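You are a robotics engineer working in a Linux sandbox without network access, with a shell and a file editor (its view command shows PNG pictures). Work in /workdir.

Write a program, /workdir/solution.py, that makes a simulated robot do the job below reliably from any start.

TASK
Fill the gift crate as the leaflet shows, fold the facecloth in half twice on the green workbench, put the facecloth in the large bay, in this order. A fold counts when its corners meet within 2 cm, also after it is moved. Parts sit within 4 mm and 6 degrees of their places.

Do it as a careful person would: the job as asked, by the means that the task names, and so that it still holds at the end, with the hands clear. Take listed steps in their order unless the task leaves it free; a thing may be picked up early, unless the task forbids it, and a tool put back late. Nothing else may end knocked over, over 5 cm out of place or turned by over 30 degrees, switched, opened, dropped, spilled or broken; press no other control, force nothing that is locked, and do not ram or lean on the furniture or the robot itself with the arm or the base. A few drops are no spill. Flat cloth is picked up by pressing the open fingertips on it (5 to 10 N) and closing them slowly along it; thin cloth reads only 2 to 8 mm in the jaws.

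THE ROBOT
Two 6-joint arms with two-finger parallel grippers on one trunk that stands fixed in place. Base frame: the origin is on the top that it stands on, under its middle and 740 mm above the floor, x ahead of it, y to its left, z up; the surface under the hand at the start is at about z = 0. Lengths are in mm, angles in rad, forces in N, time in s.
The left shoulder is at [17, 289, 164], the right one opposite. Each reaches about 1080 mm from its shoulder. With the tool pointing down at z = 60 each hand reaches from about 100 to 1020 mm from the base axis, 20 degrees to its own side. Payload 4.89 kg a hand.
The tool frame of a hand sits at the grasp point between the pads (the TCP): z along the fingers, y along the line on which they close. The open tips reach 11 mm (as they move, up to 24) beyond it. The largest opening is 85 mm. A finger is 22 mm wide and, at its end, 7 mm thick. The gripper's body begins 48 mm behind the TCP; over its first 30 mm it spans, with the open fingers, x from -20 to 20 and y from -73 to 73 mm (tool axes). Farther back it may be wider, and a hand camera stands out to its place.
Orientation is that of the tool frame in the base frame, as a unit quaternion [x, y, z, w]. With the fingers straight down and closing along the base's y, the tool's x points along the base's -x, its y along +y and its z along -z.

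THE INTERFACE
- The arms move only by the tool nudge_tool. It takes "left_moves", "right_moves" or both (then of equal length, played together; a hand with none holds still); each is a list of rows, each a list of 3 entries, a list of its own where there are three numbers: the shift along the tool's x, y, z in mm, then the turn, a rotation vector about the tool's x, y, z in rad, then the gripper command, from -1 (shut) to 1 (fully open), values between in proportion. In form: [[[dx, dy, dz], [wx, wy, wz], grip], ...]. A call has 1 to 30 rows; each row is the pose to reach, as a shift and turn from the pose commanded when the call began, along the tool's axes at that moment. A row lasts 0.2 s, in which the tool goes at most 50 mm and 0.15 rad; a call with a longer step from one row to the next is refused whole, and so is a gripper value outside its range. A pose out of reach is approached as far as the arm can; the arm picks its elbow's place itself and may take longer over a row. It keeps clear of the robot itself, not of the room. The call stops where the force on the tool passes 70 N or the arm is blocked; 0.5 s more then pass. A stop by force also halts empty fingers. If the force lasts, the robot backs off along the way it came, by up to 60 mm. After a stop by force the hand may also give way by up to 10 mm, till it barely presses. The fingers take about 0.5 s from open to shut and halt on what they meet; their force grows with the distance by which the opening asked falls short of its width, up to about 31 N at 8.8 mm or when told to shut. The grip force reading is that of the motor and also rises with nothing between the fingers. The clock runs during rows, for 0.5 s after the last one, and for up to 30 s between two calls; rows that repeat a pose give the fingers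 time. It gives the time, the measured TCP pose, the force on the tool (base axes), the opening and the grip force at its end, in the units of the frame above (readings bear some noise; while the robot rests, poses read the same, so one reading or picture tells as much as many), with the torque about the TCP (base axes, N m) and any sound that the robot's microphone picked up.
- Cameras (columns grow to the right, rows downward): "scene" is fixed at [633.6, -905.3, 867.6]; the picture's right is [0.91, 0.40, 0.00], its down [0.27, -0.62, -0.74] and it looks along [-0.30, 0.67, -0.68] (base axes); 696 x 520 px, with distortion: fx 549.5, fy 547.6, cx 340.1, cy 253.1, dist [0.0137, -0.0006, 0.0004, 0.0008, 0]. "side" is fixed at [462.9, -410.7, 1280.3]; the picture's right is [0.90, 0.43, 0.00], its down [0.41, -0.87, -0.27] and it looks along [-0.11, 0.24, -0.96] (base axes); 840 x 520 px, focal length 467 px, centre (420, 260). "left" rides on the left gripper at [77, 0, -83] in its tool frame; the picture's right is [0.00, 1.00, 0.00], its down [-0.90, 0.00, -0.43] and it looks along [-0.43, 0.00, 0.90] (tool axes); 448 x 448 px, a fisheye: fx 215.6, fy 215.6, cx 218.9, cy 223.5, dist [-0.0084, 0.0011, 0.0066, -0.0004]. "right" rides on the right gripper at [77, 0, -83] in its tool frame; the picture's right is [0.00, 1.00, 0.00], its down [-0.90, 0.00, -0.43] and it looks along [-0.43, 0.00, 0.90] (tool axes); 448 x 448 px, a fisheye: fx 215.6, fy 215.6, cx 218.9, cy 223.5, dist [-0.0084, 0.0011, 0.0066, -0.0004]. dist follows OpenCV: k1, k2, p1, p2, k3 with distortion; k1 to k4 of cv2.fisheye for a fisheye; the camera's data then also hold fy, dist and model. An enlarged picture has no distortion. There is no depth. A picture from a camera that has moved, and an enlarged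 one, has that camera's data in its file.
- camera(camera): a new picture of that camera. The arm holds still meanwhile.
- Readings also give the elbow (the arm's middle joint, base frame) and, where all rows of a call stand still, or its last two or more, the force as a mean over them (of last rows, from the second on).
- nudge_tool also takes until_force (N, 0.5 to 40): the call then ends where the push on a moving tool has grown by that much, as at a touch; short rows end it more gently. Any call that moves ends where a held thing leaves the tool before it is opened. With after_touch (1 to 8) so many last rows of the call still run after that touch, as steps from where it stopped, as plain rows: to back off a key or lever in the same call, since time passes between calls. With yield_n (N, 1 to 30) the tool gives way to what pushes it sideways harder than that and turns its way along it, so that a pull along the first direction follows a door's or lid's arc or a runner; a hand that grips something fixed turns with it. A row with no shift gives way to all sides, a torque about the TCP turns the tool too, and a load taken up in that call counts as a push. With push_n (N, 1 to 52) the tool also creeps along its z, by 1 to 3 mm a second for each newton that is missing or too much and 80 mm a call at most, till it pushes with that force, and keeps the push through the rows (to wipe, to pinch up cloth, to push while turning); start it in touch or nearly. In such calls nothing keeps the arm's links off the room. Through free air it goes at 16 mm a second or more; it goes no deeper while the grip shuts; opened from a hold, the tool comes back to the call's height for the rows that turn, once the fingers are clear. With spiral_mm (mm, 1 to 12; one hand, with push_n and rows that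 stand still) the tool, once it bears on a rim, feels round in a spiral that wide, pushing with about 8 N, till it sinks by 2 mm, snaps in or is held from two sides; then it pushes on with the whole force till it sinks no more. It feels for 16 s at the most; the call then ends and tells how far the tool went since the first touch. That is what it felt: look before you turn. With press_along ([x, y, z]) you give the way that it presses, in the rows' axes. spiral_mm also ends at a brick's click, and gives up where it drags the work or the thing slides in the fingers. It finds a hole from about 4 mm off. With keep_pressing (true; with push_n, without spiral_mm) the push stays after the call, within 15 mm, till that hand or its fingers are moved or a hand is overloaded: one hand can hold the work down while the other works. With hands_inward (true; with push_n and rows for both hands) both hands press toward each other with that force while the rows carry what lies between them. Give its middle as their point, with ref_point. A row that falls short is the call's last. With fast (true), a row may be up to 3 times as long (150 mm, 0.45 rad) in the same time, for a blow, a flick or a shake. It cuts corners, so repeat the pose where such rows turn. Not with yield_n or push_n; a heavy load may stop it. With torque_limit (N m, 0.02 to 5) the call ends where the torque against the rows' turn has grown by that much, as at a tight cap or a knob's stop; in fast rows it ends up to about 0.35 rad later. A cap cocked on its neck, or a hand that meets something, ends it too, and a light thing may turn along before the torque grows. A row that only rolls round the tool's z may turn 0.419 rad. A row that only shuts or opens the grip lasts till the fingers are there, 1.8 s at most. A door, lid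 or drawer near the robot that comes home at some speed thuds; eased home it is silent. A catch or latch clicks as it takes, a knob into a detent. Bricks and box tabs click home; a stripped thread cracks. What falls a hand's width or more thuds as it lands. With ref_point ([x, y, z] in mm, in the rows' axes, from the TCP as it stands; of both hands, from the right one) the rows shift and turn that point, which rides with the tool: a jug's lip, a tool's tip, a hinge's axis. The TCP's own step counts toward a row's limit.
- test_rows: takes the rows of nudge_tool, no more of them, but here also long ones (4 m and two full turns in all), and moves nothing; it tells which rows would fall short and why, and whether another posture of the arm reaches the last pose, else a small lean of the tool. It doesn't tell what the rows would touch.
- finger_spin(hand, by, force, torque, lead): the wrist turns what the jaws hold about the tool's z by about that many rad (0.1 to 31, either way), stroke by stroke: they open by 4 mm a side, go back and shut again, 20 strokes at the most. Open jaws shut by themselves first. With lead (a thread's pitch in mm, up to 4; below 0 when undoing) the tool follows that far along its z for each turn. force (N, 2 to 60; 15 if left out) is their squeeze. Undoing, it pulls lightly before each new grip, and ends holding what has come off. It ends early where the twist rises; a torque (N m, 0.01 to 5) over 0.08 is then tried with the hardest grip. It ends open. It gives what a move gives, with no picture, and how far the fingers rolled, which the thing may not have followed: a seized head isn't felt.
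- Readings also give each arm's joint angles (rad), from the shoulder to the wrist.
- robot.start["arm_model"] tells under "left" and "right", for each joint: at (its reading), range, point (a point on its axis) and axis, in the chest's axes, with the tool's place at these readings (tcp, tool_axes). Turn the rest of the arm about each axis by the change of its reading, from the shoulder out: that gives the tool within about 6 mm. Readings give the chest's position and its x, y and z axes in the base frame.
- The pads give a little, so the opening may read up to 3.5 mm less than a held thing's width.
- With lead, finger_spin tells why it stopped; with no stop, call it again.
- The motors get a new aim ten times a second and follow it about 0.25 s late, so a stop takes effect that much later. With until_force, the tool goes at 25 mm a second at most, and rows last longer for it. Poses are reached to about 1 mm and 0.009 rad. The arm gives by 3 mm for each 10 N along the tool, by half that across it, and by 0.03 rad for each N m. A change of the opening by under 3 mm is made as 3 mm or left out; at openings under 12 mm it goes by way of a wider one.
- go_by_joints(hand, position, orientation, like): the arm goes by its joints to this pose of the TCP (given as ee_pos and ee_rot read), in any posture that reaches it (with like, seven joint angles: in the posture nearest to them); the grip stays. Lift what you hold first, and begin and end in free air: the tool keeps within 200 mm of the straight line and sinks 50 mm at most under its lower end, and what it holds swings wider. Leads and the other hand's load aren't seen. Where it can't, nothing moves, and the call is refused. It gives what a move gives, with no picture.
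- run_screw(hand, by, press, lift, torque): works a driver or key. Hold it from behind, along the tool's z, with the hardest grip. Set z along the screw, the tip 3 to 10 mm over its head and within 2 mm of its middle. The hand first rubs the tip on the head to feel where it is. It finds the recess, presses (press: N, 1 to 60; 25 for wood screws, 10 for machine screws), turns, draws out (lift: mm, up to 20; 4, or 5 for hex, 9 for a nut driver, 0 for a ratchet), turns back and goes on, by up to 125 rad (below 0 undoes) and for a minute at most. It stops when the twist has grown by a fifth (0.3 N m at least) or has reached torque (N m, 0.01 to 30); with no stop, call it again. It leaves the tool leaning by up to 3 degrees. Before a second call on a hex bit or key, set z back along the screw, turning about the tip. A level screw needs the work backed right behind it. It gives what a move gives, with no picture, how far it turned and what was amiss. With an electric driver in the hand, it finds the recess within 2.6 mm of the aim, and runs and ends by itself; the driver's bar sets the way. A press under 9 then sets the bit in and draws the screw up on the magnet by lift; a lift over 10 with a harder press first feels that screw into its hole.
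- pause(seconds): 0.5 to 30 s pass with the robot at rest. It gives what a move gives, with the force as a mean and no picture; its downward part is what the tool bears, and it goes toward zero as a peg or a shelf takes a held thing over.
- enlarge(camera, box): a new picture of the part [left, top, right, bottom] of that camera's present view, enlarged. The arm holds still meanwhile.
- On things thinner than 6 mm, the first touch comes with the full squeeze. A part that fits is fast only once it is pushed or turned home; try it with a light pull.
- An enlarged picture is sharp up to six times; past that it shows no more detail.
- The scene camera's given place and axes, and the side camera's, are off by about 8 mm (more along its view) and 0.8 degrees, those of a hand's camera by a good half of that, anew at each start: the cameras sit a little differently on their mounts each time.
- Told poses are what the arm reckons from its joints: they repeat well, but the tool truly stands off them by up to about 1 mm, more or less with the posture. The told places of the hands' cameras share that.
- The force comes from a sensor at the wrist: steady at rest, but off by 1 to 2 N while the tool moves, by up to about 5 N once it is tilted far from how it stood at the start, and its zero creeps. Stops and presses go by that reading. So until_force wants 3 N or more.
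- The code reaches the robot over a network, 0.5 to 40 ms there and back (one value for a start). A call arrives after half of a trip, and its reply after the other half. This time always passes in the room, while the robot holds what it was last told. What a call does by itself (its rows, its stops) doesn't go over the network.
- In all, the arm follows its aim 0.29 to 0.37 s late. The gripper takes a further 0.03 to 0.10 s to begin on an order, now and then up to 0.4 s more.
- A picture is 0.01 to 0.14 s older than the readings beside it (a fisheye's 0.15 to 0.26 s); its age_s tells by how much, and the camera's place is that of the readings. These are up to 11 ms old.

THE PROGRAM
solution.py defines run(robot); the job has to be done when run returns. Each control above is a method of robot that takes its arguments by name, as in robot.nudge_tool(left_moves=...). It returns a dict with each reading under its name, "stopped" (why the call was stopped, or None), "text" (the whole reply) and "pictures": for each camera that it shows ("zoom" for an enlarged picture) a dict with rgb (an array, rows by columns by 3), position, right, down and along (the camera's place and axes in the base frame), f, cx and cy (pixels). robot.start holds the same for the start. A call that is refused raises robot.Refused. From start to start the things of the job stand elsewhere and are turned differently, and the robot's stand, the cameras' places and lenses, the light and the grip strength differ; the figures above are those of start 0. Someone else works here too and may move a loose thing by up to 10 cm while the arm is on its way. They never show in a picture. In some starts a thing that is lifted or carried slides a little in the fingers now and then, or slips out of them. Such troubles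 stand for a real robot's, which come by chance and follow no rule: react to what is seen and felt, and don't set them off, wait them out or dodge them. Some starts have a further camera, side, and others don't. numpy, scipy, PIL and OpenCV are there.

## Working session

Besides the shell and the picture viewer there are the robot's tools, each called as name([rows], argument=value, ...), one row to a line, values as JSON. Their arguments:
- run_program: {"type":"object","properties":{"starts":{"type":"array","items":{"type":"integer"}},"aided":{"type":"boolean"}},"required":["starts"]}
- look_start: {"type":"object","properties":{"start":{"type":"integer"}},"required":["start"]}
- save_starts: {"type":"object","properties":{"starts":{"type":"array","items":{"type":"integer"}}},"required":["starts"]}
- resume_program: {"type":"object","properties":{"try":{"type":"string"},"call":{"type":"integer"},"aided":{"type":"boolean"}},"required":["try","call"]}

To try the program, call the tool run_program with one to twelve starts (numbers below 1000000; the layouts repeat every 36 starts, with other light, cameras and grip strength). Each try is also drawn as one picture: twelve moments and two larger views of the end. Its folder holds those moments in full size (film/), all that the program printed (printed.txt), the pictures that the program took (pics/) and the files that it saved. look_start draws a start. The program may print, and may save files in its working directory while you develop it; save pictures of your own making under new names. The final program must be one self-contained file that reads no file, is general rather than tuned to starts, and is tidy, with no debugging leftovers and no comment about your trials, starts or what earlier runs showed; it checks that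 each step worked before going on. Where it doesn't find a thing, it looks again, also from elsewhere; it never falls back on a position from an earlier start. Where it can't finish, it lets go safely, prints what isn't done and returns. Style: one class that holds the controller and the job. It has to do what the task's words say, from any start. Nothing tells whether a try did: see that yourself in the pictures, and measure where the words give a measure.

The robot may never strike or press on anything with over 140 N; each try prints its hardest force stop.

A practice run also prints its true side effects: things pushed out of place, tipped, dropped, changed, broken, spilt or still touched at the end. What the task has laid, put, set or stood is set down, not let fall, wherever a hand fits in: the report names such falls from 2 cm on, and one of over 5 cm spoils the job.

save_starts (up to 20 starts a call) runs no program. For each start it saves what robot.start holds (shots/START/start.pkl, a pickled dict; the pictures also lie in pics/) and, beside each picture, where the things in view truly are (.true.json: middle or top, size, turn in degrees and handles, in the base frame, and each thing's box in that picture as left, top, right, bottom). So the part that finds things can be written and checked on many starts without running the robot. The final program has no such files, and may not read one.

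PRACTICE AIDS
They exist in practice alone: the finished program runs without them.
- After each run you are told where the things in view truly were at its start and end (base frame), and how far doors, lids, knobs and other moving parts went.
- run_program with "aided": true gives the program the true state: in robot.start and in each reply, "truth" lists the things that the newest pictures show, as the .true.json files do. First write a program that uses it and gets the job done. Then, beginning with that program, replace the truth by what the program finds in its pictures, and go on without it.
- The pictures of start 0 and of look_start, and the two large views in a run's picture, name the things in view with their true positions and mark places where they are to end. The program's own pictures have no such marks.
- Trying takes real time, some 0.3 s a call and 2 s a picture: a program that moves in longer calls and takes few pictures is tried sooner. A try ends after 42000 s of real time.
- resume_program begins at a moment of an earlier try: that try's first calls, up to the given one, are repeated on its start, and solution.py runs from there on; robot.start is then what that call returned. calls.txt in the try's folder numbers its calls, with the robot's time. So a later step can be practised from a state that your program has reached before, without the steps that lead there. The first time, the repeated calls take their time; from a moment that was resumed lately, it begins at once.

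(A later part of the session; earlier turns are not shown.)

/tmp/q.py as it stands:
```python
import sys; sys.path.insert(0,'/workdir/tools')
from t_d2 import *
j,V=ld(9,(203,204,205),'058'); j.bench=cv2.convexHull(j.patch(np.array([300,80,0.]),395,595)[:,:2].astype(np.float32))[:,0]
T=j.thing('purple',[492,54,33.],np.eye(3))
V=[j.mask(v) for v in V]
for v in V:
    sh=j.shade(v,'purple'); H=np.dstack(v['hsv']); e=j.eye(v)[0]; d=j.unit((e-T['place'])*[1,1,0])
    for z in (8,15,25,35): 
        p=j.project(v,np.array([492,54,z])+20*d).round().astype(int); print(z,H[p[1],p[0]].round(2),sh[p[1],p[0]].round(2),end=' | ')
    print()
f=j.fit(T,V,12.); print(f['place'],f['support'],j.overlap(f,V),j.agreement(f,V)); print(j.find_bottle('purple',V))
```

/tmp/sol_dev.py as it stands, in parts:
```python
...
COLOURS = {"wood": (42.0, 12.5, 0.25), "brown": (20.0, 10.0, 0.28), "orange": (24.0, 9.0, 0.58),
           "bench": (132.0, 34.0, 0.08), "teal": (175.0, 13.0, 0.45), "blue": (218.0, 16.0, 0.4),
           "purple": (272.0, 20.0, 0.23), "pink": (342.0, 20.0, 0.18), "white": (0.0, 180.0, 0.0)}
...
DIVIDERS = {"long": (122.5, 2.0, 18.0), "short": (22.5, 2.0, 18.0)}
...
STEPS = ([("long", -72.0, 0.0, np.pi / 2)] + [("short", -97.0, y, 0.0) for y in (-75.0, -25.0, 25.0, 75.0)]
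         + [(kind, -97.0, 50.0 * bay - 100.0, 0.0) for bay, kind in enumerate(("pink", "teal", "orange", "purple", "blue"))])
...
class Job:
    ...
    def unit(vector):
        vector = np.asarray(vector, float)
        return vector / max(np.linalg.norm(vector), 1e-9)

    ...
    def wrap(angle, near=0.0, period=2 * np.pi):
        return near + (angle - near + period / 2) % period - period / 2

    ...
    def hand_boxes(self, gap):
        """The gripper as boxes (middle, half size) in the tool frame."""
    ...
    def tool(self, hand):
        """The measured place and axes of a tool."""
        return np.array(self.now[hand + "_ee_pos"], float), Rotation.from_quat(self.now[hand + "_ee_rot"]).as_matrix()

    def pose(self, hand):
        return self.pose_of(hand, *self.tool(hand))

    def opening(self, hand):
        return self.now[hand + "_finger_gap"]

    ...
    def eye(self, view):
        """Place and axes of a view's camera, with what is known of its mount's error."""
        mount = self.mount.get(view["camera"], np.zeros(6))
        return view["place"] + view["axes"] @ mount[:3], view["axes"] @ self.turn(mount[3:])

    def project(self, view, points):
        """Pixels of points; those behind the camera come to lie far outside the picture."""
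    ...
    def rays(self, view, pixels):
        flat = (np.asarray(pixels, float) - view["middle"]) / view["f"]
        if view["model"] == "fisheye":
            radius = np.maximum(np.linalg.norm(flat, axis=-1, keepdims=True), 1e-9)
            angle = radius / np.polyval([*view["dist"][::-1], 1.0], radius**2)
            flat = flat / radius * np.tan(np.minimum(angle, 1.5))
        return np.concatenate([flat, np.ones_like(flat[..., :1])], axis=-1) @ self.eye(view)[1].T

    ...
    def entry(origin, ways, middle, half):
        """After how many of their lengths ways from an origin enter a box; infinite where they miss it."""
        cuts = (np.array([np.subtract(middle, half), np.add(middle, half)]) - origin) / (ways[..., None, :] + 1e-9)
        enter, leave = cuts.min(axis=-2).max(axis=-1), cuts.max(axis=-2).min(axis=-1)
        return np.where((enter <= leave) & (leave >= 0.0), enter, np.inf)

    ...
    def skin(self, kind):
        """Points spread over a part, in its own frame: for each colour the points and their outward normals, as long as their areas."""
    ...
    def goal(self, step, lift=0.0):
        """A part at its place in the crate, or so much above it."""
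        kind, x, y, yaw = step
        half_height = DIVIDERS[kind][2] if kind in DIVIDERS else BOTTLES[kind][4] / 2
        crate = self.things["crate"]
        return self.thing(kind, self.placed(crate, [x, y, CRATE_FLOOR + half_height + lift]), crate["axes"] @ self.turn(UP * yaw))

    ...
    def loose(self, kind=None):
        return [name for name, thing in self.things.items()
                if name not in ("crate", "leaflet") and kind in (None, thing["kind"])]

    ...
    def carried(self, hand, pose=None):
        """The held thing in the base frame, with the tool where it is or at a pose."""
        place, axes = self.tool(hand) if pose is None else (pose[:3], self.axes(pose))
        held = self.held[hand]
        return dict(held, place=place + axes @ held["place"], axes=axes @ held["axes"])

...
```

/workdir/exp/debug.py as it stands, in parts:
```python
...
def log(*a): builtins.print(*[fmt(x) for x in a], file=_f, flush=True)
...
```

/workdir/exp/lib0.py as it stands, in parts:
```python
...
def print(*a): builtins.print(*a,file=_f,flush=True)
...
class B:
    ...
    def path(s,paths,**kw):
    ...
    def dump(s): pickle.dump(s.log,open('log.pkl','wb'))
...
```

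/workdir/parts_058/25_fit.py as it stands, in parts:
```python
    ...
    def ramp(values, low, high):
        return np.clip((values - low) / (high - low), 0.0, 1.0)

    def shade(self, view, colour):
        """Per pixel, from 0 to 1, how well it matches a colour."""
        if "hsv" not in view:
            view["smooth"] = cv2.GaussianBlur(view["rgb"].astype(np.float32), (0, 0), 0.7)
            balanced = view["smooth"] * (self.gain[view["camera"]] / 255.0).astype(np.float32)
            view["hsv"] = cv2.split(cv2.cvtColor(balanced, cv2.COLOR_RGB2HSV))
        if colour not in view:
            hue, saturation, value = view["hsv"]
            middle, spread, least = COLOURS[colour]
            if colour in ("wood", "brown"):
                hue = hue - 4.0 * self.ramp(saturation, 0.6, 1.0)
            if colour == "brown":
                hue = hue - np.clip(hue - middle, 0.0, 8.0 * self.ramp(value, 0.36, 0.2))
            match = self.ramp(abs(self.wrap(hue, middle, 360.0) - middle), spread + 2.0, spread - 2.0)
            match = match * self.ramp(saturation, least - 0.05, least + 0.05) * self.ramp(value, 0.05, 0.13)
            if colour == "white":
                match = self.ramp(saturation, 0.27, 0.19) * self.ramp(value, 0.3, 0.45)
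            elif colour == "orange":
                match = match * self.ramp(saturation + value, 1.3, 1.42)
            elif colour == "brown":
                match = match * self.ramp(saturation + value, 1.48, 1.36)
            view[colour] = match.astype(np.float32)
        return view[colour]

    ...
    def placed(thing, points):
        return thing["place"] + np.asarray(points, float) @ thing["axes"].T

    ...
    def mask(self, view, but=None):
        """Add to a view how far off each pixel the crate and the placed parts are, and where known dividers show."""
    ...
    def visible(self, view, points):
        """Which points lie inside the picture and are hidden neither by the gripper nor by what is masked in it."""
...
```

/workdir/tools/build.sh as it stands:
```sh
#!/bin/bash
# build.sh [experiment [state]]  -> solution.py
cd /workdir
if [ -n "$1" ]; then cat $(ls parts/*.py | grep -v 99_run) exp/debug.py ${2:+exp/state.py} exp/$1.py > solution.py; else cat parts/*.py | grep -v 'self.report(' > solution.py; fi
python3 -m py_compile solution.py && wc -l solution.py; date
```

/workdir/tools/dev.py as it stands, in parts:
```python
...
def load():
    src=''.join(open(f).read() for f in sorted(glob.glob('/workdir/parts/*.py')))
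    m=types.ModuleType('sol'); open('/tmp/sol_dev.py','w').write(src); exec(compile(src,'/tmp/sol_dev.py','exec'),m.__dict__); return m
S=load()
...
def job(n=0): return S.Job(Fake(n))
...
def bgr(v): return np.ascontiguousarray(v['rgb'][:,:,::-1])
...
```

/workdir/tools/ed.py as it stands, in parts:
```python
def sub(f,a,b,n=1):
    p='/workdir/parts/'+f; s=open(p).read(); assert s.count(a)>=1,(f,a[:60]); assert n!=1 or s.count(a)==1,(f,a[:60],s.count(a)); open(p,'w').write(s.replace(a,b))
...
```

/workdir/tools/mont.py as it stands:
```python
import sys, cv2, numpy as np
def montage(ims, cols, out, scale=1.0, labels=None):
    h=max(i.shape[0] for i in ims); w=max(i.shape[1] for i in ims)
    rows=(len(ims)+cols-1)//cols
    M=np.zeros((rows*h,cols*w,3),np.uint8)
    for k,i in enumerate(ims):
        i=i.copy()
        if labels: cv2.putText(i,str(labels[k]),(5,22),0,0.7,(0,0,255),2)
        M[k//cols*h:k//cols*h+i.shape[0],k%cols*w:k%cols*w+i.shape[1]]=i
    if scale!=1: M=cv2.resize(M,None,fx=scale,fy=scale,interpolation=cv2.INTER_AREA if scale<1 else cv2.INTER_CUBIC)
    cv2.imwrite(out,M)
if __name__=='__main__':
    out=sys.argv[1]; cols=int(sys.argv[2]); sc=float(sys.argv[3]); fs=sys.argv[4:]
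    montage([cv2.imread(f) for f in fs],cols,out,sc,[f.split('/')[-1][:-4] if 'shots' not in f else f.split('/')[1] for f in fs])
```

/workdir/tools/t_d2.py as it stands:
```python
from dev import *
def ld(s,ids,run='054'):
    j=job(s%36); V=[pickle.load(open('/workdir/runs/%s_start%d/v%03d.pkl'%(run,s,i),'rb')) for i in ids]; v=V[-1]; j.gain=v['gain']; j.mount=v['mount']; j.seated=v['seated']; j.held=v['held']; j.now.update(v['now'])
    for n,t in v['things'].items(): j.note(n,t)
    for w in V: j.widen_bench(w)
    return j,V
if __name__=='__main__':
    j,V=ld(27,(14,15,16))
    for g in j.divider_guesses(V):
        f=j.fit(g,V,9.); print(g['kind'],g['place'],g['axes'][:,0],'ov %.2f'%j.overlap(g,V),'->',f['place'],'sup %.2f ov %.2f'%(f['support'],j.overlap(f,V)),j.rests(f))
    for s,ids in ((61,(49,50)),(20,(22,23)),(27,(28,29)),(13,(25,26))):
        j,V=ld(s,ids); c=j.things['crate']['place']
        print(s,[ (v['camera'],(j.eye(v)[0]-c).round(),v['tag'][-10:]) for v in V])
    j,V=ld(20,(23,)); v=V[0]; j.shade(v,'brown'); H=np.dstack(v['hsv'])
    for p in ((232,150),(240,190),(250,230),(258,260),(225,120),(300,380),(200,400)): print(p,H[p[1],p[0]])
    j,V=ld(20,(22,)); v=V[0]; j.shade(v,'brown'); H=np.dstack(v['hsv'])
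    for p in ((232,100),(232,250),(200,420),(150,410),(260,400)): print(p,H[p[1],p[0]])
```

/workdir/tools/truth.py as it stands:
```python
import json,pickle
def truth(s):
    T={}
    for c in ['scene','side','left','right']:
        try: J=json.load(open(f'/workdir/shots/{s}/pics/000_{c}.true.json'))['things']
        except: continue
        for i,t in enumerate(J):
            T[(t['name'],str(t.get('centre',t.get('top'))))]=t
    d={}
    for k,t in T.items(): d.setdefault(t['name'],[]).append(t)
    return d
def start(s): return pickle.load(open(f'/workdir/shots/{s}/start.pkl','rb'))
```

```bash
cd /workdir/tools; python3 - <<'EOF'
from ed import *
sub('25_fit.py', """            match = self.ramp(abs(self.wrap(hue""", """            if colour == "purple":
                hue = hue - np.clip(hue - middle, 0.0, 42.0 * self.ramp(value, 0.4, 0.3) * self.ramp(saturation, 0.35, 0.5))
            match = self.ramp(abs(self.wrap(hue""")
EOF
./build.sh; cat > /tmp/q2.py <<'EOF'
import sys; sys.path.insert(0,'/workdir/tools')
from t_d2 import *
import glob,os
for d in sorted(glob.glob('/workdir/runs/05[68]_start*')):
    s=int(d.split('start')[1]); run=d.split('/')[-1][:3]; seen=set(); j=None
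    for l in open(d+'/log.txt'):
        w=l.split()
        if w and w[0]=='note' and w[2] in S.BOTTLES:
            i=int(w[1][1:])+1; f=d+'/v%03d.pkl'%i
            if not os.path.exists(f): continue
            v=pickle.load(open(f,'rb')); T=v['things'].get(w[2]+' '+w[3]); C=v['things']['crate']
            if T is None or (w[2]) in seen or np.abs((T['place']-C['place'])@C['axes'])[:2].max()>120: continue
            seen.add(w[2]); j,V=ld(s,[i],run); v=j.mask(V[0]); sh=j.shade(v,w[2]); H=np.dstack(v['hsv'])
            P,N,_=j.skin(w[2])[0]; P=j.placed(T,P); N=N@T['axes'].T; N/=np.linalg.norm(N,axis=1,keepdims=True); e=j.eye(v)[0]
            ok=(N@j.unit(e-T['place'])>.3)&j.visible(v,P)
            if ok.sum()<4: continue
            p=j.project(v,P[ok]).round().astype(int); h=H[p[:,1],p[:,0]]; h[:,0]=j.wrap(h[:,0],S.COLOURS[w[2]][0],360.)
            print(run,s,w[2],ok.sum(),'hue',np.percentile(h[:,0],[15,50,85]).round(),'sv',np.median(h[:,1:],axis=0).round(2),'match %.2f'%sh[p[:,1],p[:,0]].mean())
EOF
python3 /tmp/q2.py; python3 /tmp/q.py | tail -4
```

```text
2643 solution.py
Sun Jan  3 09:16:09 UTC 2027
056 20 purple 20 hue [319. 352. 393.] sv [0.43 0.39] match 0.30
056 20 pink 50 hue [342. 348. 367.] sv [0.41 0.85] match 0.70
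056 27 teal 43 hue [ 97. 156. 165.] sv [0.52 0.48] match 0.29
056 40 pink 47 hue [339. 346. 371.] sv [0.39 0.91] match 0.73
056 42 pink 42 hue [354. 361. 376.] sv [0.46 0.6 ] match 0.52
056 43 orange 12 hue [22. 28. 31.] sv [0.88 0.57] match 0.74
056 43 teal 43 hue [129. 157. 169.] sv [0.54 0.49] match 0.27
056 44 teal 13 hue [166. 167. 170.] sv [0.6  0.55] match 0.80
056 45 orange 41 hue [24. 28. 30.] sv [0.86 0.93] match 0.86
056 45 blue 39 hue [221. 230. 317.] sv [0.51 0.38] match 0.43
056 45 purple 22 hue [270. 271. 271.] sv [0.46 0.74] match 0.91
056 47 orange 41 hue [22. 24. 27.] sv [0.85 0.65] match 0.49
058 11 pink 36 hue [344. 354. 378.] sv [0.54 0.62] match 0.63
058 2 pink 40 hue [345. 356. 379.] sv [0.46 0.65] match 0.68
058 5 pink 37 hue [342. 344. 348.] sv [0.43 0.96] match 0.84
058 5 teal 39 hue [ 77. 122. 174.] sv [0.46 0.44] match 0.34
058 8 blue 37 hue [216. 231. 339.] sv [0.25 0.4 ] match 0.32
058 9 pink 35 hue [343. 351. 367.] sv [0.61 0.41] match 0.82
058 9 teal 27 hue [131. 168. 174.] sv [0.83 0.29] match 0.59
[492.71  55.57  34.  ] 0.6909090909090909 0.5278888940811157 0.10322042660820056
{'kind': 'purple', 'place': array([492.73,  55.59,  33.97]), 'axes': array([[ 1.  , -0.04, -0.  ],
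       [ 0.04,  1.  , -0.01],
       [ 0.  ,  0.01,  1.  ]]), 'support': np.float64(0.7050359712230215), 'swell': np.float64(-0.11566956753115964)}
```

```bash
cd /workdir/runs; cat > ../tools/lg.sh <<'EOF'
#!/bin/bash
# lg.sh RUN start range
sed -n "$3" /workdir/runs/$1_start$2/log.txt | grep -v "leaflet\|= \[\|clear_round\|= False\|= True\|dig_out\|= right\|= left\|> pick\|> inspect\|> drag\|crate crate\|> lift\|> survey\|> add_parts\|> rub\|> lower\|> in_place" | awk '/shut/{if(p)next;p=1;print;next}{p=0;print}' | sed -E 's/the force on the tool changed by as much as was a//; s/^ +//; s/ t [0-9.]+//; s/(take call [0-9]+ [a-z]+) .*\.\. /\1 /; s/note (v[0-9]+) [a-z]+ ([0-9]) /\1 \2/; s/PRINT Trying again: (the )?/!! /; s/\.0\b//g' | cut -c1-${4:-150}
EOF
chmod +x ../tools/lg.sh; ../tools/lg.sh 058 10 115,215p
```

```text
SOUND 169 heard: thud
DROP short [492.4, -187.6, 156] rel [-81.48, -180.07, 156.06]
!! right arm was stopped: scripted
v46 2short@[511.2, -163.8, 12.6] z[0.96, -0.276, 0.049] yaw73.4 sup0.86 TRUE [512, -161, 11] yaw 72 tilt 90
v49 1short@[516.9, -241.8, 26.1] z[0, 0, 1] yaw89.9 sup0.92 TRUE [517, -240, 26] yaw 90 tilt 0
v50 1short@[517, -241.8, 26] z[0, 0, 1] yaw89.9 sup0.93 TRUE [517, -240, 26] yaw 90 tilt 0
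> take call 193 right [516.99, -241.82, 46.04, -0, 0, 1.57]
shut [517, -242.3, 46.2, -0, -0.01, 1.57] 4.1 [-1.1, -0.7, 0.7]
> seat call 199 right ['short', -97, -75, 0] 0
carried v54 short@[474.9, -84.7, 85.3] z[-0.001, 0.002, 1] yaw2.2 sup0.52 moved [1.45, -1.29, 0.79] gap 4.1 TRUE [475, -83, 85] yaw 2 tilt 0
carried v58 short@[473.7, -82.7, 60.5] z[-0.003, 0.002, 1] yaw1.7 sup0.44 moved [0.61, 0.12, -0.44] gap 4.1 TRUE [474, -81, 60] yaw 2 tilt 0
STOP 221   [470.2, -82.3, 43.1, -0, 0, 0.03] [0.2, 0.2, 1.1]
!! short divider is not seen in its place
v65 1short@[471.7, -83, 22] z[0, -0, 1] yaw-178.7 sup0.69 TRUE [473, -82, 23] yaw 2 tilt 0
v68 1short@[472.2, -84, 23.1] z[-0.005, 0.017, 1] yaw-178.7 sup0.58 TRUE [473, -82, 23] yaw 2 tilt 0
!! short divider is no longer where it was seen
v72 1short@[472.3, -83.9, 23.1] z[-0.007, 0.024, 1] yaw-178.5 sup0.56 TRUE [473, -82, 23] yaw 2 tilt 0
!! short divider is no longer where it was seen
v76 1short@[472.1, -83.9, 22.6] z[-0.007, 0.025, 1] yaw-178.3 sup0.59 TRUE [473, -82, 23] yaw 2 tilt 0
!! short divider is no longer where it was seen
v80 1short@[472.2, -83.7, 22.9] z[-0.008, 0.02, 1] yaw-178.4 sup0.53 TRUE [473, -82, 23] yaw 2 tilt 0
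!! short divider is no longer where it was seen
v84 1short@[472.1, -83.8, 23] z[0.001, 0.021, 1] yaw-178.5 sup0.59 TRUE [473, -82, 23] yaw 2 tilt 0
```

```bash
cd /workdir/tools; cat v_m.py; rm -f ../view/a.png; python3 v_m.py 058:10:61:brown 058:10:62:brown 058:10:69:brown 058:10:58:brown; sed -n 1,15p ../parts/25_fit.py; sed -n 42,84p ../parts/25_fit.py;  sed -n 110,210p ../parts/25_fit.py
```

```text
from dev import *
from t_d2 import ld
ims=[]
for a in sys.argv[1:]:
    run,s,i,kind=a.split(':'); j,(v,)=ld(int(s),[int(i)],run); j.mask(v)
    T=v['truth']['things'] if isinstance(v['truth'],dict) else v['truth']
    t=[t for t in T if t['name'].startswith(kind)][0]; p=j.project(v,np.array(t['centre'],float)).astype(int); r=40
    col='brown' if kind in S.DIVIDERS else kind
    m=np.dstack([j.shade(v,col),j.shade(v,'white'),v['known']])*255
    for im in (bgr(v),m.astype(np.uint8)):
        im=cv2.copyMakeBorder(im,r,r,r,r,0)[p[1]:p[1]+2*r,p[0]:p[0]+2*r]; ims.append(cv2.resize(im,(240,240),interpolation=cv2.INTER_CUBIC))
    H=np.dstack(v['hsv']); print(a,H[p[1],p[0]],H[p[1]+4,p[0]],H[p[1]-4,p[0]],H[p[1],p[0]+4],H[p[1],p[0]-4])
montage(ims,6,'/workdir/view/a.png',0.8)

    # ------------------------------------------------------------------ colours

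    def balance(self, view):
        """Take a camera's colour cast from the green of the bench."""
        logs = np.log(cv2.GaussianBlur(view["rgb"].astype(np.float32), (0, 0), 0.8) + 8.0)
        red, blue = logs[..., 0] - logs[..., 1], logs[..., 2] - logs[..., 1]
        green = (abs(red + 0.27) < 0.18) & (abs(blue + 0.16) < 0.28) & (logs[..., 1] > 4.55)
        if green.mean() > 0.02:
            self.gain[view["camera"]] = np.exp([-0.23 - np.median(red[green]), 0.0, -0.14 - np.median(blue[green])])

    @staticmethod
    def ramp(values, low, high):
        return np.clip((values - low) / (high - low), 0.0, 1.0)

    # ------------------------------------------------------------------ fitting shapes to pictures

    @staticmethod
    def box(half, middle=(0.0, 0.0, 0.0)):
        return np.array(list(itertools.product((-1.0, 1.0), repeat=3))) * half + middle

    @staticmethod
    def rings(profile):
        angles = np.linspace(0.0, 2 * np.pi, 36, endpoint=False)
        return np.concatenate([np.c_[radius * np.cos(angles), radius * np.sin(angles), np.full(36, z)]
                               for z, radius in profile])

    def shape(self, kind):
        """A thing as convex solids in its own frame, each with its colour."""
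        if kind == "crate":
            return [(self.box(CRATE_HALF, (0.0, 0.0, CRATE_HALF[2])), "wood")]
        if kind == "leaflet":
            return [(np.array([[x, y, z] for x, z in LEAFLET_FACE for y in (-LEAFLET_HALF, LEAFLET_HALF)]), "white")]
        if kind in DIVIDERS:
            return [(self.box(DIVIDERS[kind]), "brown")]
        radius, shoulder, neck, cap_radius, height = BOTTLES[kind]
        neck_radius = min(cap_radius, radius - 4.0) - 1.0
        body = [(0.0, radius - 1.5), (1.5, radius), (shoulder, radius),
                ((shoulder + neck) / 2, 0.6 * radius + 0.4 * neck_radius), (neck, neck_radius)]
        cap = [(neck, cap_radius), (height - 0.8, cap_radius), (height, cap_radius - 0.8)]
        return [(self.rings(body) - UP * height / 2, kind), (self.rings(cap) - UP * height / 2, "white")]

    def thing(self, kind, place, axes):
        return {"kind": kind, "place": np.array(place, float), "axes": np.array(axes, float), "support": 0.0}

    @staticmethod
    def placed(thing, points):
        return thing["place"] + np.asarray(points, float) @ thing["axes"].T

    def corners(self, thing):
        return self.placed(thing, np.concatenate([points for points, _ in self.shape(thing["kind"])]))

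    @staticmethod
    def entry(origin, ways, middle, half):
        """After how many of their lengths ways from an origin enter a box; infinite where they miss it."""
        cuts = (np.array([np.subtract(middle, half), np.add(middle, half)]) - origin) / (ways[..., None, :] + 1e-9)
        enter, leave = cuts.min(axis=-2).max(axis=-1), cuts.max(axis=-2).min(axis=-1)
        return np.where((enter <= leave) & (leave >= 0.0), enter, np.inf)
        """Which points lie inside the picture and are hidden neither by the gripper nor by what is masked in it."""
        pixels, (eye, eye_axes) = self.project(view, points), self.eye(view)
        seen = np.all((pixels > 3.0) & (pixels < np.array(view["rgb"].shape[1::-1]) - 4.0), axis=-1)
        place, axes = view["tool"]
        for middle, half in self.hand_boxes(view["gap"]):
            seen &= self.entry((eye - place) @ axes, (points - eye) @ axes, middle, np.add(half, 3.0)) > 1.0
        if "depth" in view:
            seen &= (points - eye) @ eye_axes[:, 2] < self.sample(view["depth"], np.round(pixels)) + 7.0
        return seen

    def silhouette(self, view, thing, points):
        """Points along the outline of a solid, in its own frame, with the outward normals in the picture."""
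        pixels = self.project(view, self.placed(thing, points))
        hull = cv2.convexHull(pixels.astype(np.float32), returnPoints=False)[:, 0]
        starts, ends = points[hull], points[np.roll(hull, -1)]
        lengths = np.linalg.norm(ends - starts, axis=1)
        counts = np.where(lengths > 6.0, np.ceil(np.sqrt(lengths) * 2.5), np.where(lengths > 3.7, 4, 1)).astype(int)
        edges = np.repeat(np.arange(len(hull)), counts)
        shares = np.concatenate([(np.arange(count) + 1.0) / (count + 1.0) for count in counts])[:, None]
        own = starts[edges] + shares * (ends - starts)[edges]
        along = (self.project(view, self.placed(thing, own + 0.01 * (ends - starts)[edges]))
                 - self.project(view, self.placed(thing, own)))
        normals = along[:, ::-1] * [1.0, -1.0] / np.maximum(np.linalg.norm(along, axis=1, keepdims=True), 1e-9)
        return own, normals

    def find_edges(self, view, thing, reach):
        """For points of a thing's outline the nearby edges in a picture, as far as reach to either side."""
        solids, found = self.shape(thing["kind"]), []
        scale = np.linalg.norm(thing["place"] - self.eye(view)[0]) / view["f"][0]
        offsets = np.arange(-np.ceil(reach / scale) - 4.0, np.ceil(reach / scale) + 4.1, 0.5)
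        for index, (points, colour) in enumerate(solids):
            own, normals = self.silhouette(view, thing, points)
            pixels = self.project(view, self.placed(thing, own))
            keep = self.visible(view, self.placed(thing, own)) & (self.placed(thing, own)[:, 2] > thing.get("hidden below", -np.inf))
            if colour == "brown" and "known" in view:
                keep &= self.sample(view["known"], pixels + 3.0 * normals) < 0.5
            if len(solids) > 1:
                cover = cv2.convexHull(self.project(view, self.placed(thing, solids[1 - index][0])).astype(np.float32))
                covered = np.array([cv2.pointPolygonTest(cover, pixel, True) > -1.5 for pixel in pixels.tolist()])
                cap_in_front = (self.eye(view)[0] - thing["place"]) @ thing["axes"][:, 2] > solids[1][0][:, 2].min()
                keep &= ~covered | (cap_in_front and index == 1)
            if not keep.any():
                continue
            own, normals, pixels = own[keep], normals[keep], pixels[keep]
            lines = pixels[:, None] + offsets[:, None] * normals[:, None]
            match = ndimage.uniform_filter1d(self.sample(self.shade(view, colour), lines), 4, axis=1)
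            slope = np.linalg.norm(ndimage.gaussian_filter1d(self.sample(view["smooth"], lines), 1.2, axis=1, order=1), axis=2)
            dark = self.ramp(self.sample(view["hsv"][2], lines), 0.3, 0.18)
            slope = slope + 40.0 * dark * np.maximum(-ndimage.gaussian_filter1d(match, 1.2, axis=1, order=1), 0.0)
            inside = np.maximum(match[:, 4:-12], match[:, 1:-15])
            step = inside * (1.0 - (0.4 if colour == "white" else 0.9) * match[:, 14:-2])
            peak = (slope[:, 8:-8] >= slope[:, 7:-9]) & (slope[:, 8:-8] >= slope[:, 9:-7])
            score = step * np.sqrt(np.minimum(slope[:, 8:-8] / 8.0, 1.0)) * (0.3 + 0.7 * peak)
            best = (score * (1.0 - 0.35 * abs(offsets[8:-8]) / offsets[-9])).argmax(axis=1)
            rows = np.arange(len(best))
            before, top, after = (slope[rows, best + 8 + k] for k in (-1, 0, 1))
            shift = offsets[best + 8] + np.clip(0.25 * (after - before) / np.maximum(2 * top - before - after, 1e-3), -0.25, 0.25)
            found.append((own, normals, pixels + shift[:, None] * normals, score[rows, best], shift))
        if not found:
            return None
        own, normals, targets, weights, shifts = (np.concatenate(column) for column in zip(*found))
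        return {"view": view, "own": own, "normals": normals, "targets": targets, "weights": weights,
                "shifts": shifts, "scale": scale}

    def fit(self, thing, views, reach=12.0, slack=None, calibrate=None, frame=np.eye(3)):
        """The thing moved onto its outlines in the views; with calibrate, that hand's camera is set right too.

        slack tells how freely it may shift along and turn about the axes of the frame.
        Its support is the share of the outline that lies on a matching edge.
        """
        slack = np.r_[SLACK_FREE if slack is None else slack, 0.4, MOUNT_SLACK if calibrate else []]
        values = np.r_[np.zeros(7), self.mount[calibrate] if calibrate else []]
        moved = dict(thing)

        def misses(values, edges):
            moved.update(place=thing["place"] + frame @ values[:3], axes=self.turn(frame @ values[3:6]) @ thing["axes"])
            if calibrate:
                self.mount[calibrate] = values[7:]
            return np.concatenate([(np.sum((self.project(e["view"], self.placed(moved, e["own"])) - e["targets"])
                                           * e["normals"], axis=1) + values[6]) * e["scale"] for e in edges])

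        while True:
            edges = [e for e in (self.find_edges(view, moved, reach) for view in views) if e]
            if not edges:
                return dict(thing, support=0.0)
            if reach < 1.0:
                break
            trust = np.concatenate([self.ramp(e["weights"], 0.1, 0.6) / (0.3 + e["scale"] + reach / 4)**2 for e in edges])
            steps = np.diag(np.minimum(slack, 1.0) * 1e-3)
            slopes = np.array([(misses(values + step, edges) - misses(values - step, edges)) / (2 * step.max()) for step in steps]).T
            for _ in range(4):
                miss = misses(values, edges)
                weights = trust / (1.0 + (miss / (0.15 + reach / 5))**2)
                values = values - np.linalg.solve(slopes.T @ (weights[:, None] * slopes) + np.diag(slack**-2.0),
                                                  slopes.T @ (weights * miss) + values / slack**2)
            misses(values, edges)
            reach *= 0.65
        good = np.concatenate([(e["weights"] > 0.3) & (abs(e["shifts"]) < 0.8 + 0.6 / e["scale"]) for e in edges])
        return dict(moved, support=good.sum() / (len(good) + 4.0), swell=values[6])Traceback (most recent call last):
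  File "/workdir/tools/v_m.py", line 7, in <module>
    t=[t for t in T if t['name'].startswith(kind)][0]; p=j.project(v,np.array(t['centre'],float)).astype(int); r=40
      ~~~~~~~~~~~~~~~~~~~~~~~~~~~~~~~~~~~~~~~~~~~~^^^
IndexError: list index out of range
```

View /workdir/view/a.png

```text
The path /workdir/view/a.png does not exist. Please provide a valid path.
```

```bash
cd /workdir/tools; cat > v_b.py <<'EOF'
# v_b.py colour run:start:id ...  whole view + colour mask
from dev import *
from t_d2 import ld
ims=[]; col=sys.argv[1]
for a in sys.argv[2:]:
    run,s,i=a.split(':'); j,(v,)=ld(int(s),[int(i)],run)
    m=j.shade(v,col); ims+=[bgr(v),np.dstack([m*255]*3).astype(np.uint8)]
    print(a,v['camera'],v['tag'],j.gain[v['camera']])
montage(ims,4,'/workdir/view/a.png',0.5)
EOF
python3 v_b.py brown 058:10:61 058:10:62 058:10:69 058:10:58
```

```text
058:10:61 right fill/in_place [1.08 1.   0.97]
058:10:62 left fill/in_place [1.07 1.   0.97]
058:10:69 right fill/pick/lift [1.08 1.   0.97]
058:10:58 left fill/seat [1.07 1.   0.97]
```

View /workdir/view/a.png

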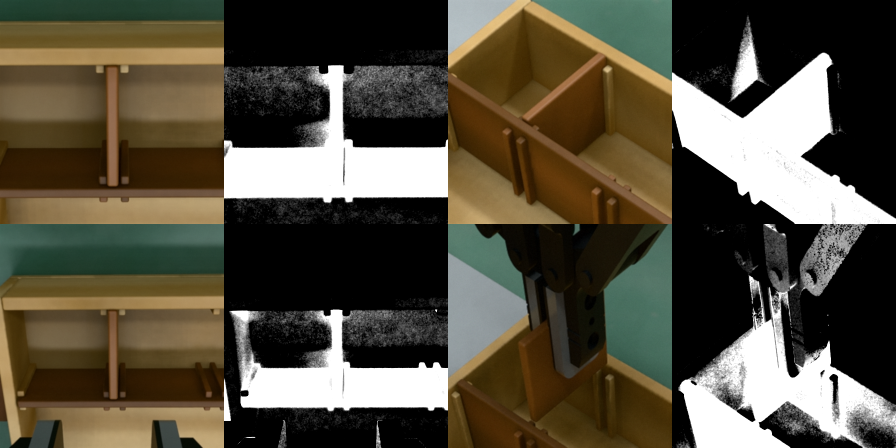

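```bash
cd /workdir/tools; cat > t_br.py <<'EOF'
from t_d2 import *
import glob,os
out=[]; rng=np.random.default_rng(0)
for d in sorted(glob.glob('/workdir/runs/05[4568]_start*')):
    s=int(d.split('start')[1]); run=d.split('/')[-1][:3]; j=None; n={'in_place':0,'seat':0,'inspect':0}
    for f in sorted(glob.glob(d+'/v*.pkl')):
        v=pickle.load(open(f,'rb')); tag=v['tag'].split('/')[-1]
        if tag not in n or not 1<=len(v['seated'])<5 or n[tag]>=(18 if tag=='inspect' else 8): continue
        if j is None: j=job(s%36)
        j.gain=v['gain']; j.mount=v['mount']; j.seated=list(v['seated']); j.held=v['held']; j.now.update(v['now']); j.things=dict(v['things']); C=j.things['crate']
        new=[]
        if tag=='in_place':
            if v['camera']!=[h for h in S.HANDS][np.argmin([np.linalg.norm(j.pose(h)[:2]-j.goal(S.STEPS[len(j.seated)])['place'][:2]) for h in S.HANDS])]: pass
            new=[j.goal(S.STEPS[len(j.seated)])]
        elif tag=='seat': new=[j.carried(h) for h in S.HANDS if j.held[h]]
        else:
            T=v['truth']['things'] if isinstance(v['truth'],dict) else v['truth']
            ts=[t for t in T if t['name'].startswith('short') and np.abs((t['centre']-C['place'])@C['axes'])[:2].max()<125 and min(np.linalg.norm(j.goal(st)['place']-t['centre']) for st in j.seated)>4]
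            new=[j.things[k] for k in j.loose('short') if ts and min(np.linalg.norm(j.things[k]['place']-t['centre']) for t in ts)<3]
            if not new or len(ts)!=1: continue
        if v['f'][0]<500 and tag!='inspect': continue
        n[tag]+=1
        px=np.stack(np.meshgrid(np.arange(0,448,3.),np.arange(0,448,3.)),-1); rays=j.rays(v,px); eye=j.eye(v)[0]
        def dep(t,m,h): return j.entry((eye-t['place'])@t['axes'],rays@t['axes'],m,h)
        x,y,z=S.CRATE_HALF
        def walls(e): return np.min([dep(C,*b) for sd in(-1,1) for b in(((sd*(x-3),0,z),np.add((3,y,z),e)),((0,sd*(y-3),z),np.add((x,3,z),e)))]+[dep(C,(0,0,2),(x-3,y-3,2.5))],axis=0)
        divs=[j.goal(st) for st in j.seated]+new
        big=np.min([dep(t,(0,0,0),np.add(S.DIVIDERS[t['kind']],[3,7 if t['kind']=='long' else 3,3])) for t in divs],axis=0)
        small=np.min([dep(t,(0,0,0),np.add(S.DIVIDERS[t['kind']],[-6,-1.5,-3])) for t in new],axis=0)
        hand=np.min([dep({'place':j.tool(h)[0],'axes':j.tool(h)[1]},m,np.add(hf,9)) for h in S.HANDS for m,hf in j.hand_boxes(j.opening(h))],axis=0)
        B=(small<walls(1.5))&(small<hand); W=(walls(-1.5)<big)&(walls(-1.5)<hand)
        j.shade(v,'brown'); H=np.dstack(v['hsv'])[::3,::3]
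        for lab,M in((1,B),(0,W)):
            h=H[M]
            if len(h)>10: out.append((run,s,tag,lab,h[rng.integers(0,len(h),300)]))
pickle.dump(out,open('/tmp/br.pkl','wb')); print(len(out))
EOF
time python3 t_br.py; cat > t_br2.py <<'EOF'
import pickle,numpy as np,cv2
D=pickle.load(open('/tmp/br.pkl','rb'))
ims=[]
for lo,hi in((0.08,.16),(.16,.22),(.22,.3),(.3,.4),(.4,.55),(.55,1.2)):
    im=np.zeros((100,120,3),np.float32)
    for lab,tags,ch in((0,None,1),(1,('seat','in_place'),2),(1,('inspect',),0)):
        X=np.concatenate([d[4] for d in D if d[3]==lab and (tags is None or d[2] in tags)]); n=len(X); X=X[(X[:,2]>lo)&(X[:,2]<=hi)]
        im[:,:,ch]=np.histogram2d(X[:,1],X[:,0],bins=(100,120),range=((0,1.001),(0,60)))[0][::-1]/n
    im=(np.clip(np.sqrt(im*1500),0,1)*255).astype(np.uint8); im=cv2.resize(im,(300,250),interpolation=0)
    for h in range(10,60,10): im[:,h*5]=90
    for s in range(2,10,2): im[250-s*25]=90
    cv2.putText(im,'v%.2f-%.2f'%(lo,hi),(5,240),0,.5,(255,255,255)); ims.append(im)
cv2.imwrite('/workdir/view/a.png',np.vstack([np.hstack(ims[:3]),np.hstack(ims[3:])]))
EOF
python3 t_br2.py
```

```text
1119
real	2m4.510s
user	1m59.496s
sys	0m3.635s
```

View /workdir/view/a.png

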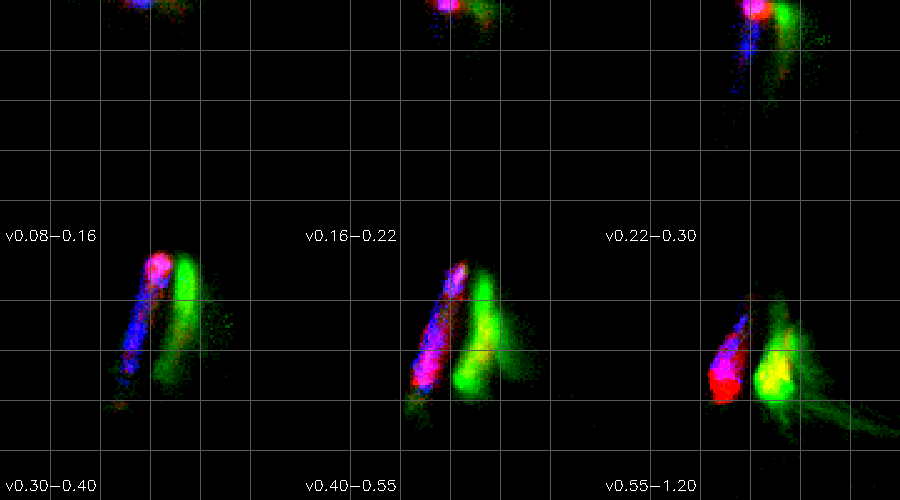

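```bash
cd /workdir/tools; cat > t_br3.py <<'EOF'
import pickle,numpy as np
D=pickle.load(open('/tmp/br.pkl','rb')); R=lambda v,a,b:np.clip((v-a)/(b-a),0,1)
def cur(h,s,v,ext=8):
    h=h-4*R(s,.6,1); h=h-np.clip(h-20,0,ext*R(v,.36,.2)); return R(abs(h-20),12,8)
def new(b,k,w,lo=.55,hi=.92,dk=0): return lambda h,s,v:R(abs(h-k*R(s,lo,hi)+dk*R(v,.3,.18)-20),b-20+w,b-20-w)
for name,f in (('cur',cur),('noext',lambda *a:cur(*a,0)),('29.3/5/2',new(29.3,5,2)),('29.3/5/1.5',new(29.3,5,1.5)),('29.5/5/1.5d',new(29.5,5,1.5,dk=1)),('30/5/2',new(30,5,2)),('30/4.5/2',new(30,4.5,2,.6,.92))):
    o=[]
    for lab,tags in((0,('seat','in_place','inspect')),(1,('seat',)),(1,('in_place',)),(1,('inspect',))):
        g={}
        for d in D:
            if d[3]==lab and d[2] in tags: h,s,v=d[4].T; g.setdefault(d[:2],[]).append((f(h,s,v)*R(s,.23,.33)*R(v,.05,.13)*R(s+v,1.48,1.36)).mean())
        m=np.array([np.median(x) if lab else np.mean(x) for x in g.values()]); o.append('%s%d %s'%(tags[0][:4],lab,np.percentile(m,[0,10,50,90,100]).round(2)))
    print(name,*o)
EOF
python3 t_br3.py; cat t_se.py; grep -n "brown" ../parts_05[356]/25_fit.py | cut -c1-170
```

```text
cur seat0 [0.   0.01 0.03 0.15 0.35] seat1 [0.49 0.69 0.99 1.   1.  ] in_p1 [0.01 0.37 0.99 1.   1.  ] insp1 [0.87 0.91 1.   1.   1.  ]
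noext seat0 [0.   0.   0.   0.08 0.22] seat1 [0.49 0.68 0.99 1.   1.  ] in_p1 [0.01 0.26 0.97 1.   1.  ] insp1 [0.83 0.89 0.99 1.   1.  ]
29.3/5/2 seat0 [0.   0.   0.   0.08 0.22] seat1 [0.67 0.86 1.   1.   1.  ] in_p1 [0.01 0.3  0.99 1.   1.  ] insp1 [0.95 0.97 1.   1.   1.  ]
29.3/5/1.5 seat0 [0.   0.   0.   0.08 0.22] seat1 [0.71 0.91 1.   1.   1.  ] in_p1 [0.01 0.31 1.   1.   1.  ] insp1 [0.98 0.98 1.   1.   1.  ]
29.5/5/1.5d seat0 [0.   0.   0.   0.08 0.22] seat1 [0.76 0.93 1.   1.   1.  ] in_p1 [0.01 0.31 1.   1.   1.  ] insp1 [0.98 0.99 1.   1.   1.  ]
30/5/2 seat0 [0.   0.   0.01 0.1  0.24] seat1 [0.82 0.94 1.   1.   1.  ] in_p1 [0.01 0.33 1.   1.   1.  ] insp1 [0.99 0.99 1.   1.   1.  ]
30/4.5/2 seat0 [0.   0.   0.01 0.09 0.23] seat1 [0.7  0.89 1.   1.   1.  ] in_p1 [0.01 0.31 0.99 1.   1.  ] insp1 [0.97 0.98 1.   1.   1.  ]
# offline test of the stray search on logged survey views
from dev import *
import time,re,os
def cases(run):
    for d in sorted(glob.glob('/workdir/runs/%s_start*'%run)):
        s=int(d.split('start')[1]); fs=sorted(glob.glob(d+'/v*.pkl')); grp=[]; seen=set()
        meta='%s/meta.pkl'%d
        if not os.path.exists(meta):
            M=[]
            for f in fs:
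                v=pickle.load(open(f,'rb')); M.append({k:v[k] for k in ('id','tag','camera','place','call','truth','seated')})
            pickle.dump(M,open(meta,'wb'))
        M=pickle.load(open(meta,'rb'))
        runs=[]
        for m in M:
            if m['tag'].endswith('survey'):
                if runs and runs[-1][-1]['id']==m['id']-1: runs[-1].append(m)
                else: runs.append([m])
        for k,r in enumerate(runs): yield s,k,r
def truths(V,kind):
    out=[]
    for v in V:
        T=v['truth']['things'] if isinstance(v['truth'],dict) else v['truth']
        for t in T or []:
            if t['name'].startswith(kind) and not any(np.linalg.norm(np.subtract(t['centre'],o['centre']))<3 for o in out): out.append(t)
    return out
if __name__=='__main__':
    from t_d2 import ld
    run=sys.argv[1]; part=int(sys.argv[2]); done=set()
    for s,k,r in cases(run):
        if k==0 or s%2!=part: continue
        for a in (0,6):
            ids=[m['id'] for m in r[a:a+3]]
            if len(ids)<2: continue
            j,V=ld(s,ids,run)
            j.bench=np.array([[-100,-700],[800,-700],[800,600],[-100,600]],np.float32)
            for v in V: j.mask(v)
            known=[j.goal(st) for st in j.seated]+[j.things[n] for n in j.loose()]
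            for kind in sorted(set(j.missing())):
                T=[t for t in truths(V,kind) if not any(np.linalg.norm(t['centre']-o['place'])<6 for o in known) and t['centre'][2]<100 and sum(j.visible(v,np.array([t['centre']],float))[0] for v in V)>=1]
                key=(s,a,kind,tuple(tuple(np.round(np.array(t['centre'])/8)) for t in T))
                if key in done: continue
                done.add(key); t0=time.time(); g=j.search(kind,V); dt=time.time()-t0
                if g is None: print(s,ids[0],kind,'none',len(T)); continue
                f=j.settled(g,V,6.0)
                t=min(T,key=lambda t:np.linalg.norm(t['centre']-g['place']),default=None)
                ga,ar=j.cover(j.skin(kind),f['place'][None],f['axes'][None],V)
                print(s,ids[0],kind,'%.1fs'%dt,'ag %.2f %.2f gain %d sup %.2f'%(j.agreement(g,V),j.agreement(f,V),ga[0],f['support']),*(['err %.1f %.1f'%(np.linalg.norm(t['centre']-g['place']),np.linalg.norm(t['centre']-f['place'])),'rel',((t['centre']-j.things['crate']['place'])@j.things['crate']['axes']).round().astype(int),t['tilt']] if t else ['NO TRUTH',f['place'].round()]),flush=True)
../parts_053/25_fit.py:25:            if colour in ("wood", "brown"):
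../parts_053/25_fit.py:27:            if colour == "brown":
../parts_053/25_fit.py:35:            elif colour == "brown":
../parts_053/25_fit.py:59:            return [(self.box(DIVIDERS[kind]), "brown")]
../parts_055/25_fit.py:25:            if colour in ("wood", "brown"):
../parts_055/25_fit.py:27:            if colour == "brown":
../parts_055/25_fit.py:35:            elif colour == "brown":
../parts_055/25_fit.py:59:            return [(self.box(DIVIDERS[kind]), "brown")]
../parts_056/25_fit.py:25:            if colour in ("wood", "brown"):
../parts_056/25_fit.py:27:            if colour == "brown":
../parts_056/25_fit.py:35:            elif colour == "brown":
../parts_056/25_fit.py:59:            return [(self.box(DIVIDERS[kind]), "brown")]
```

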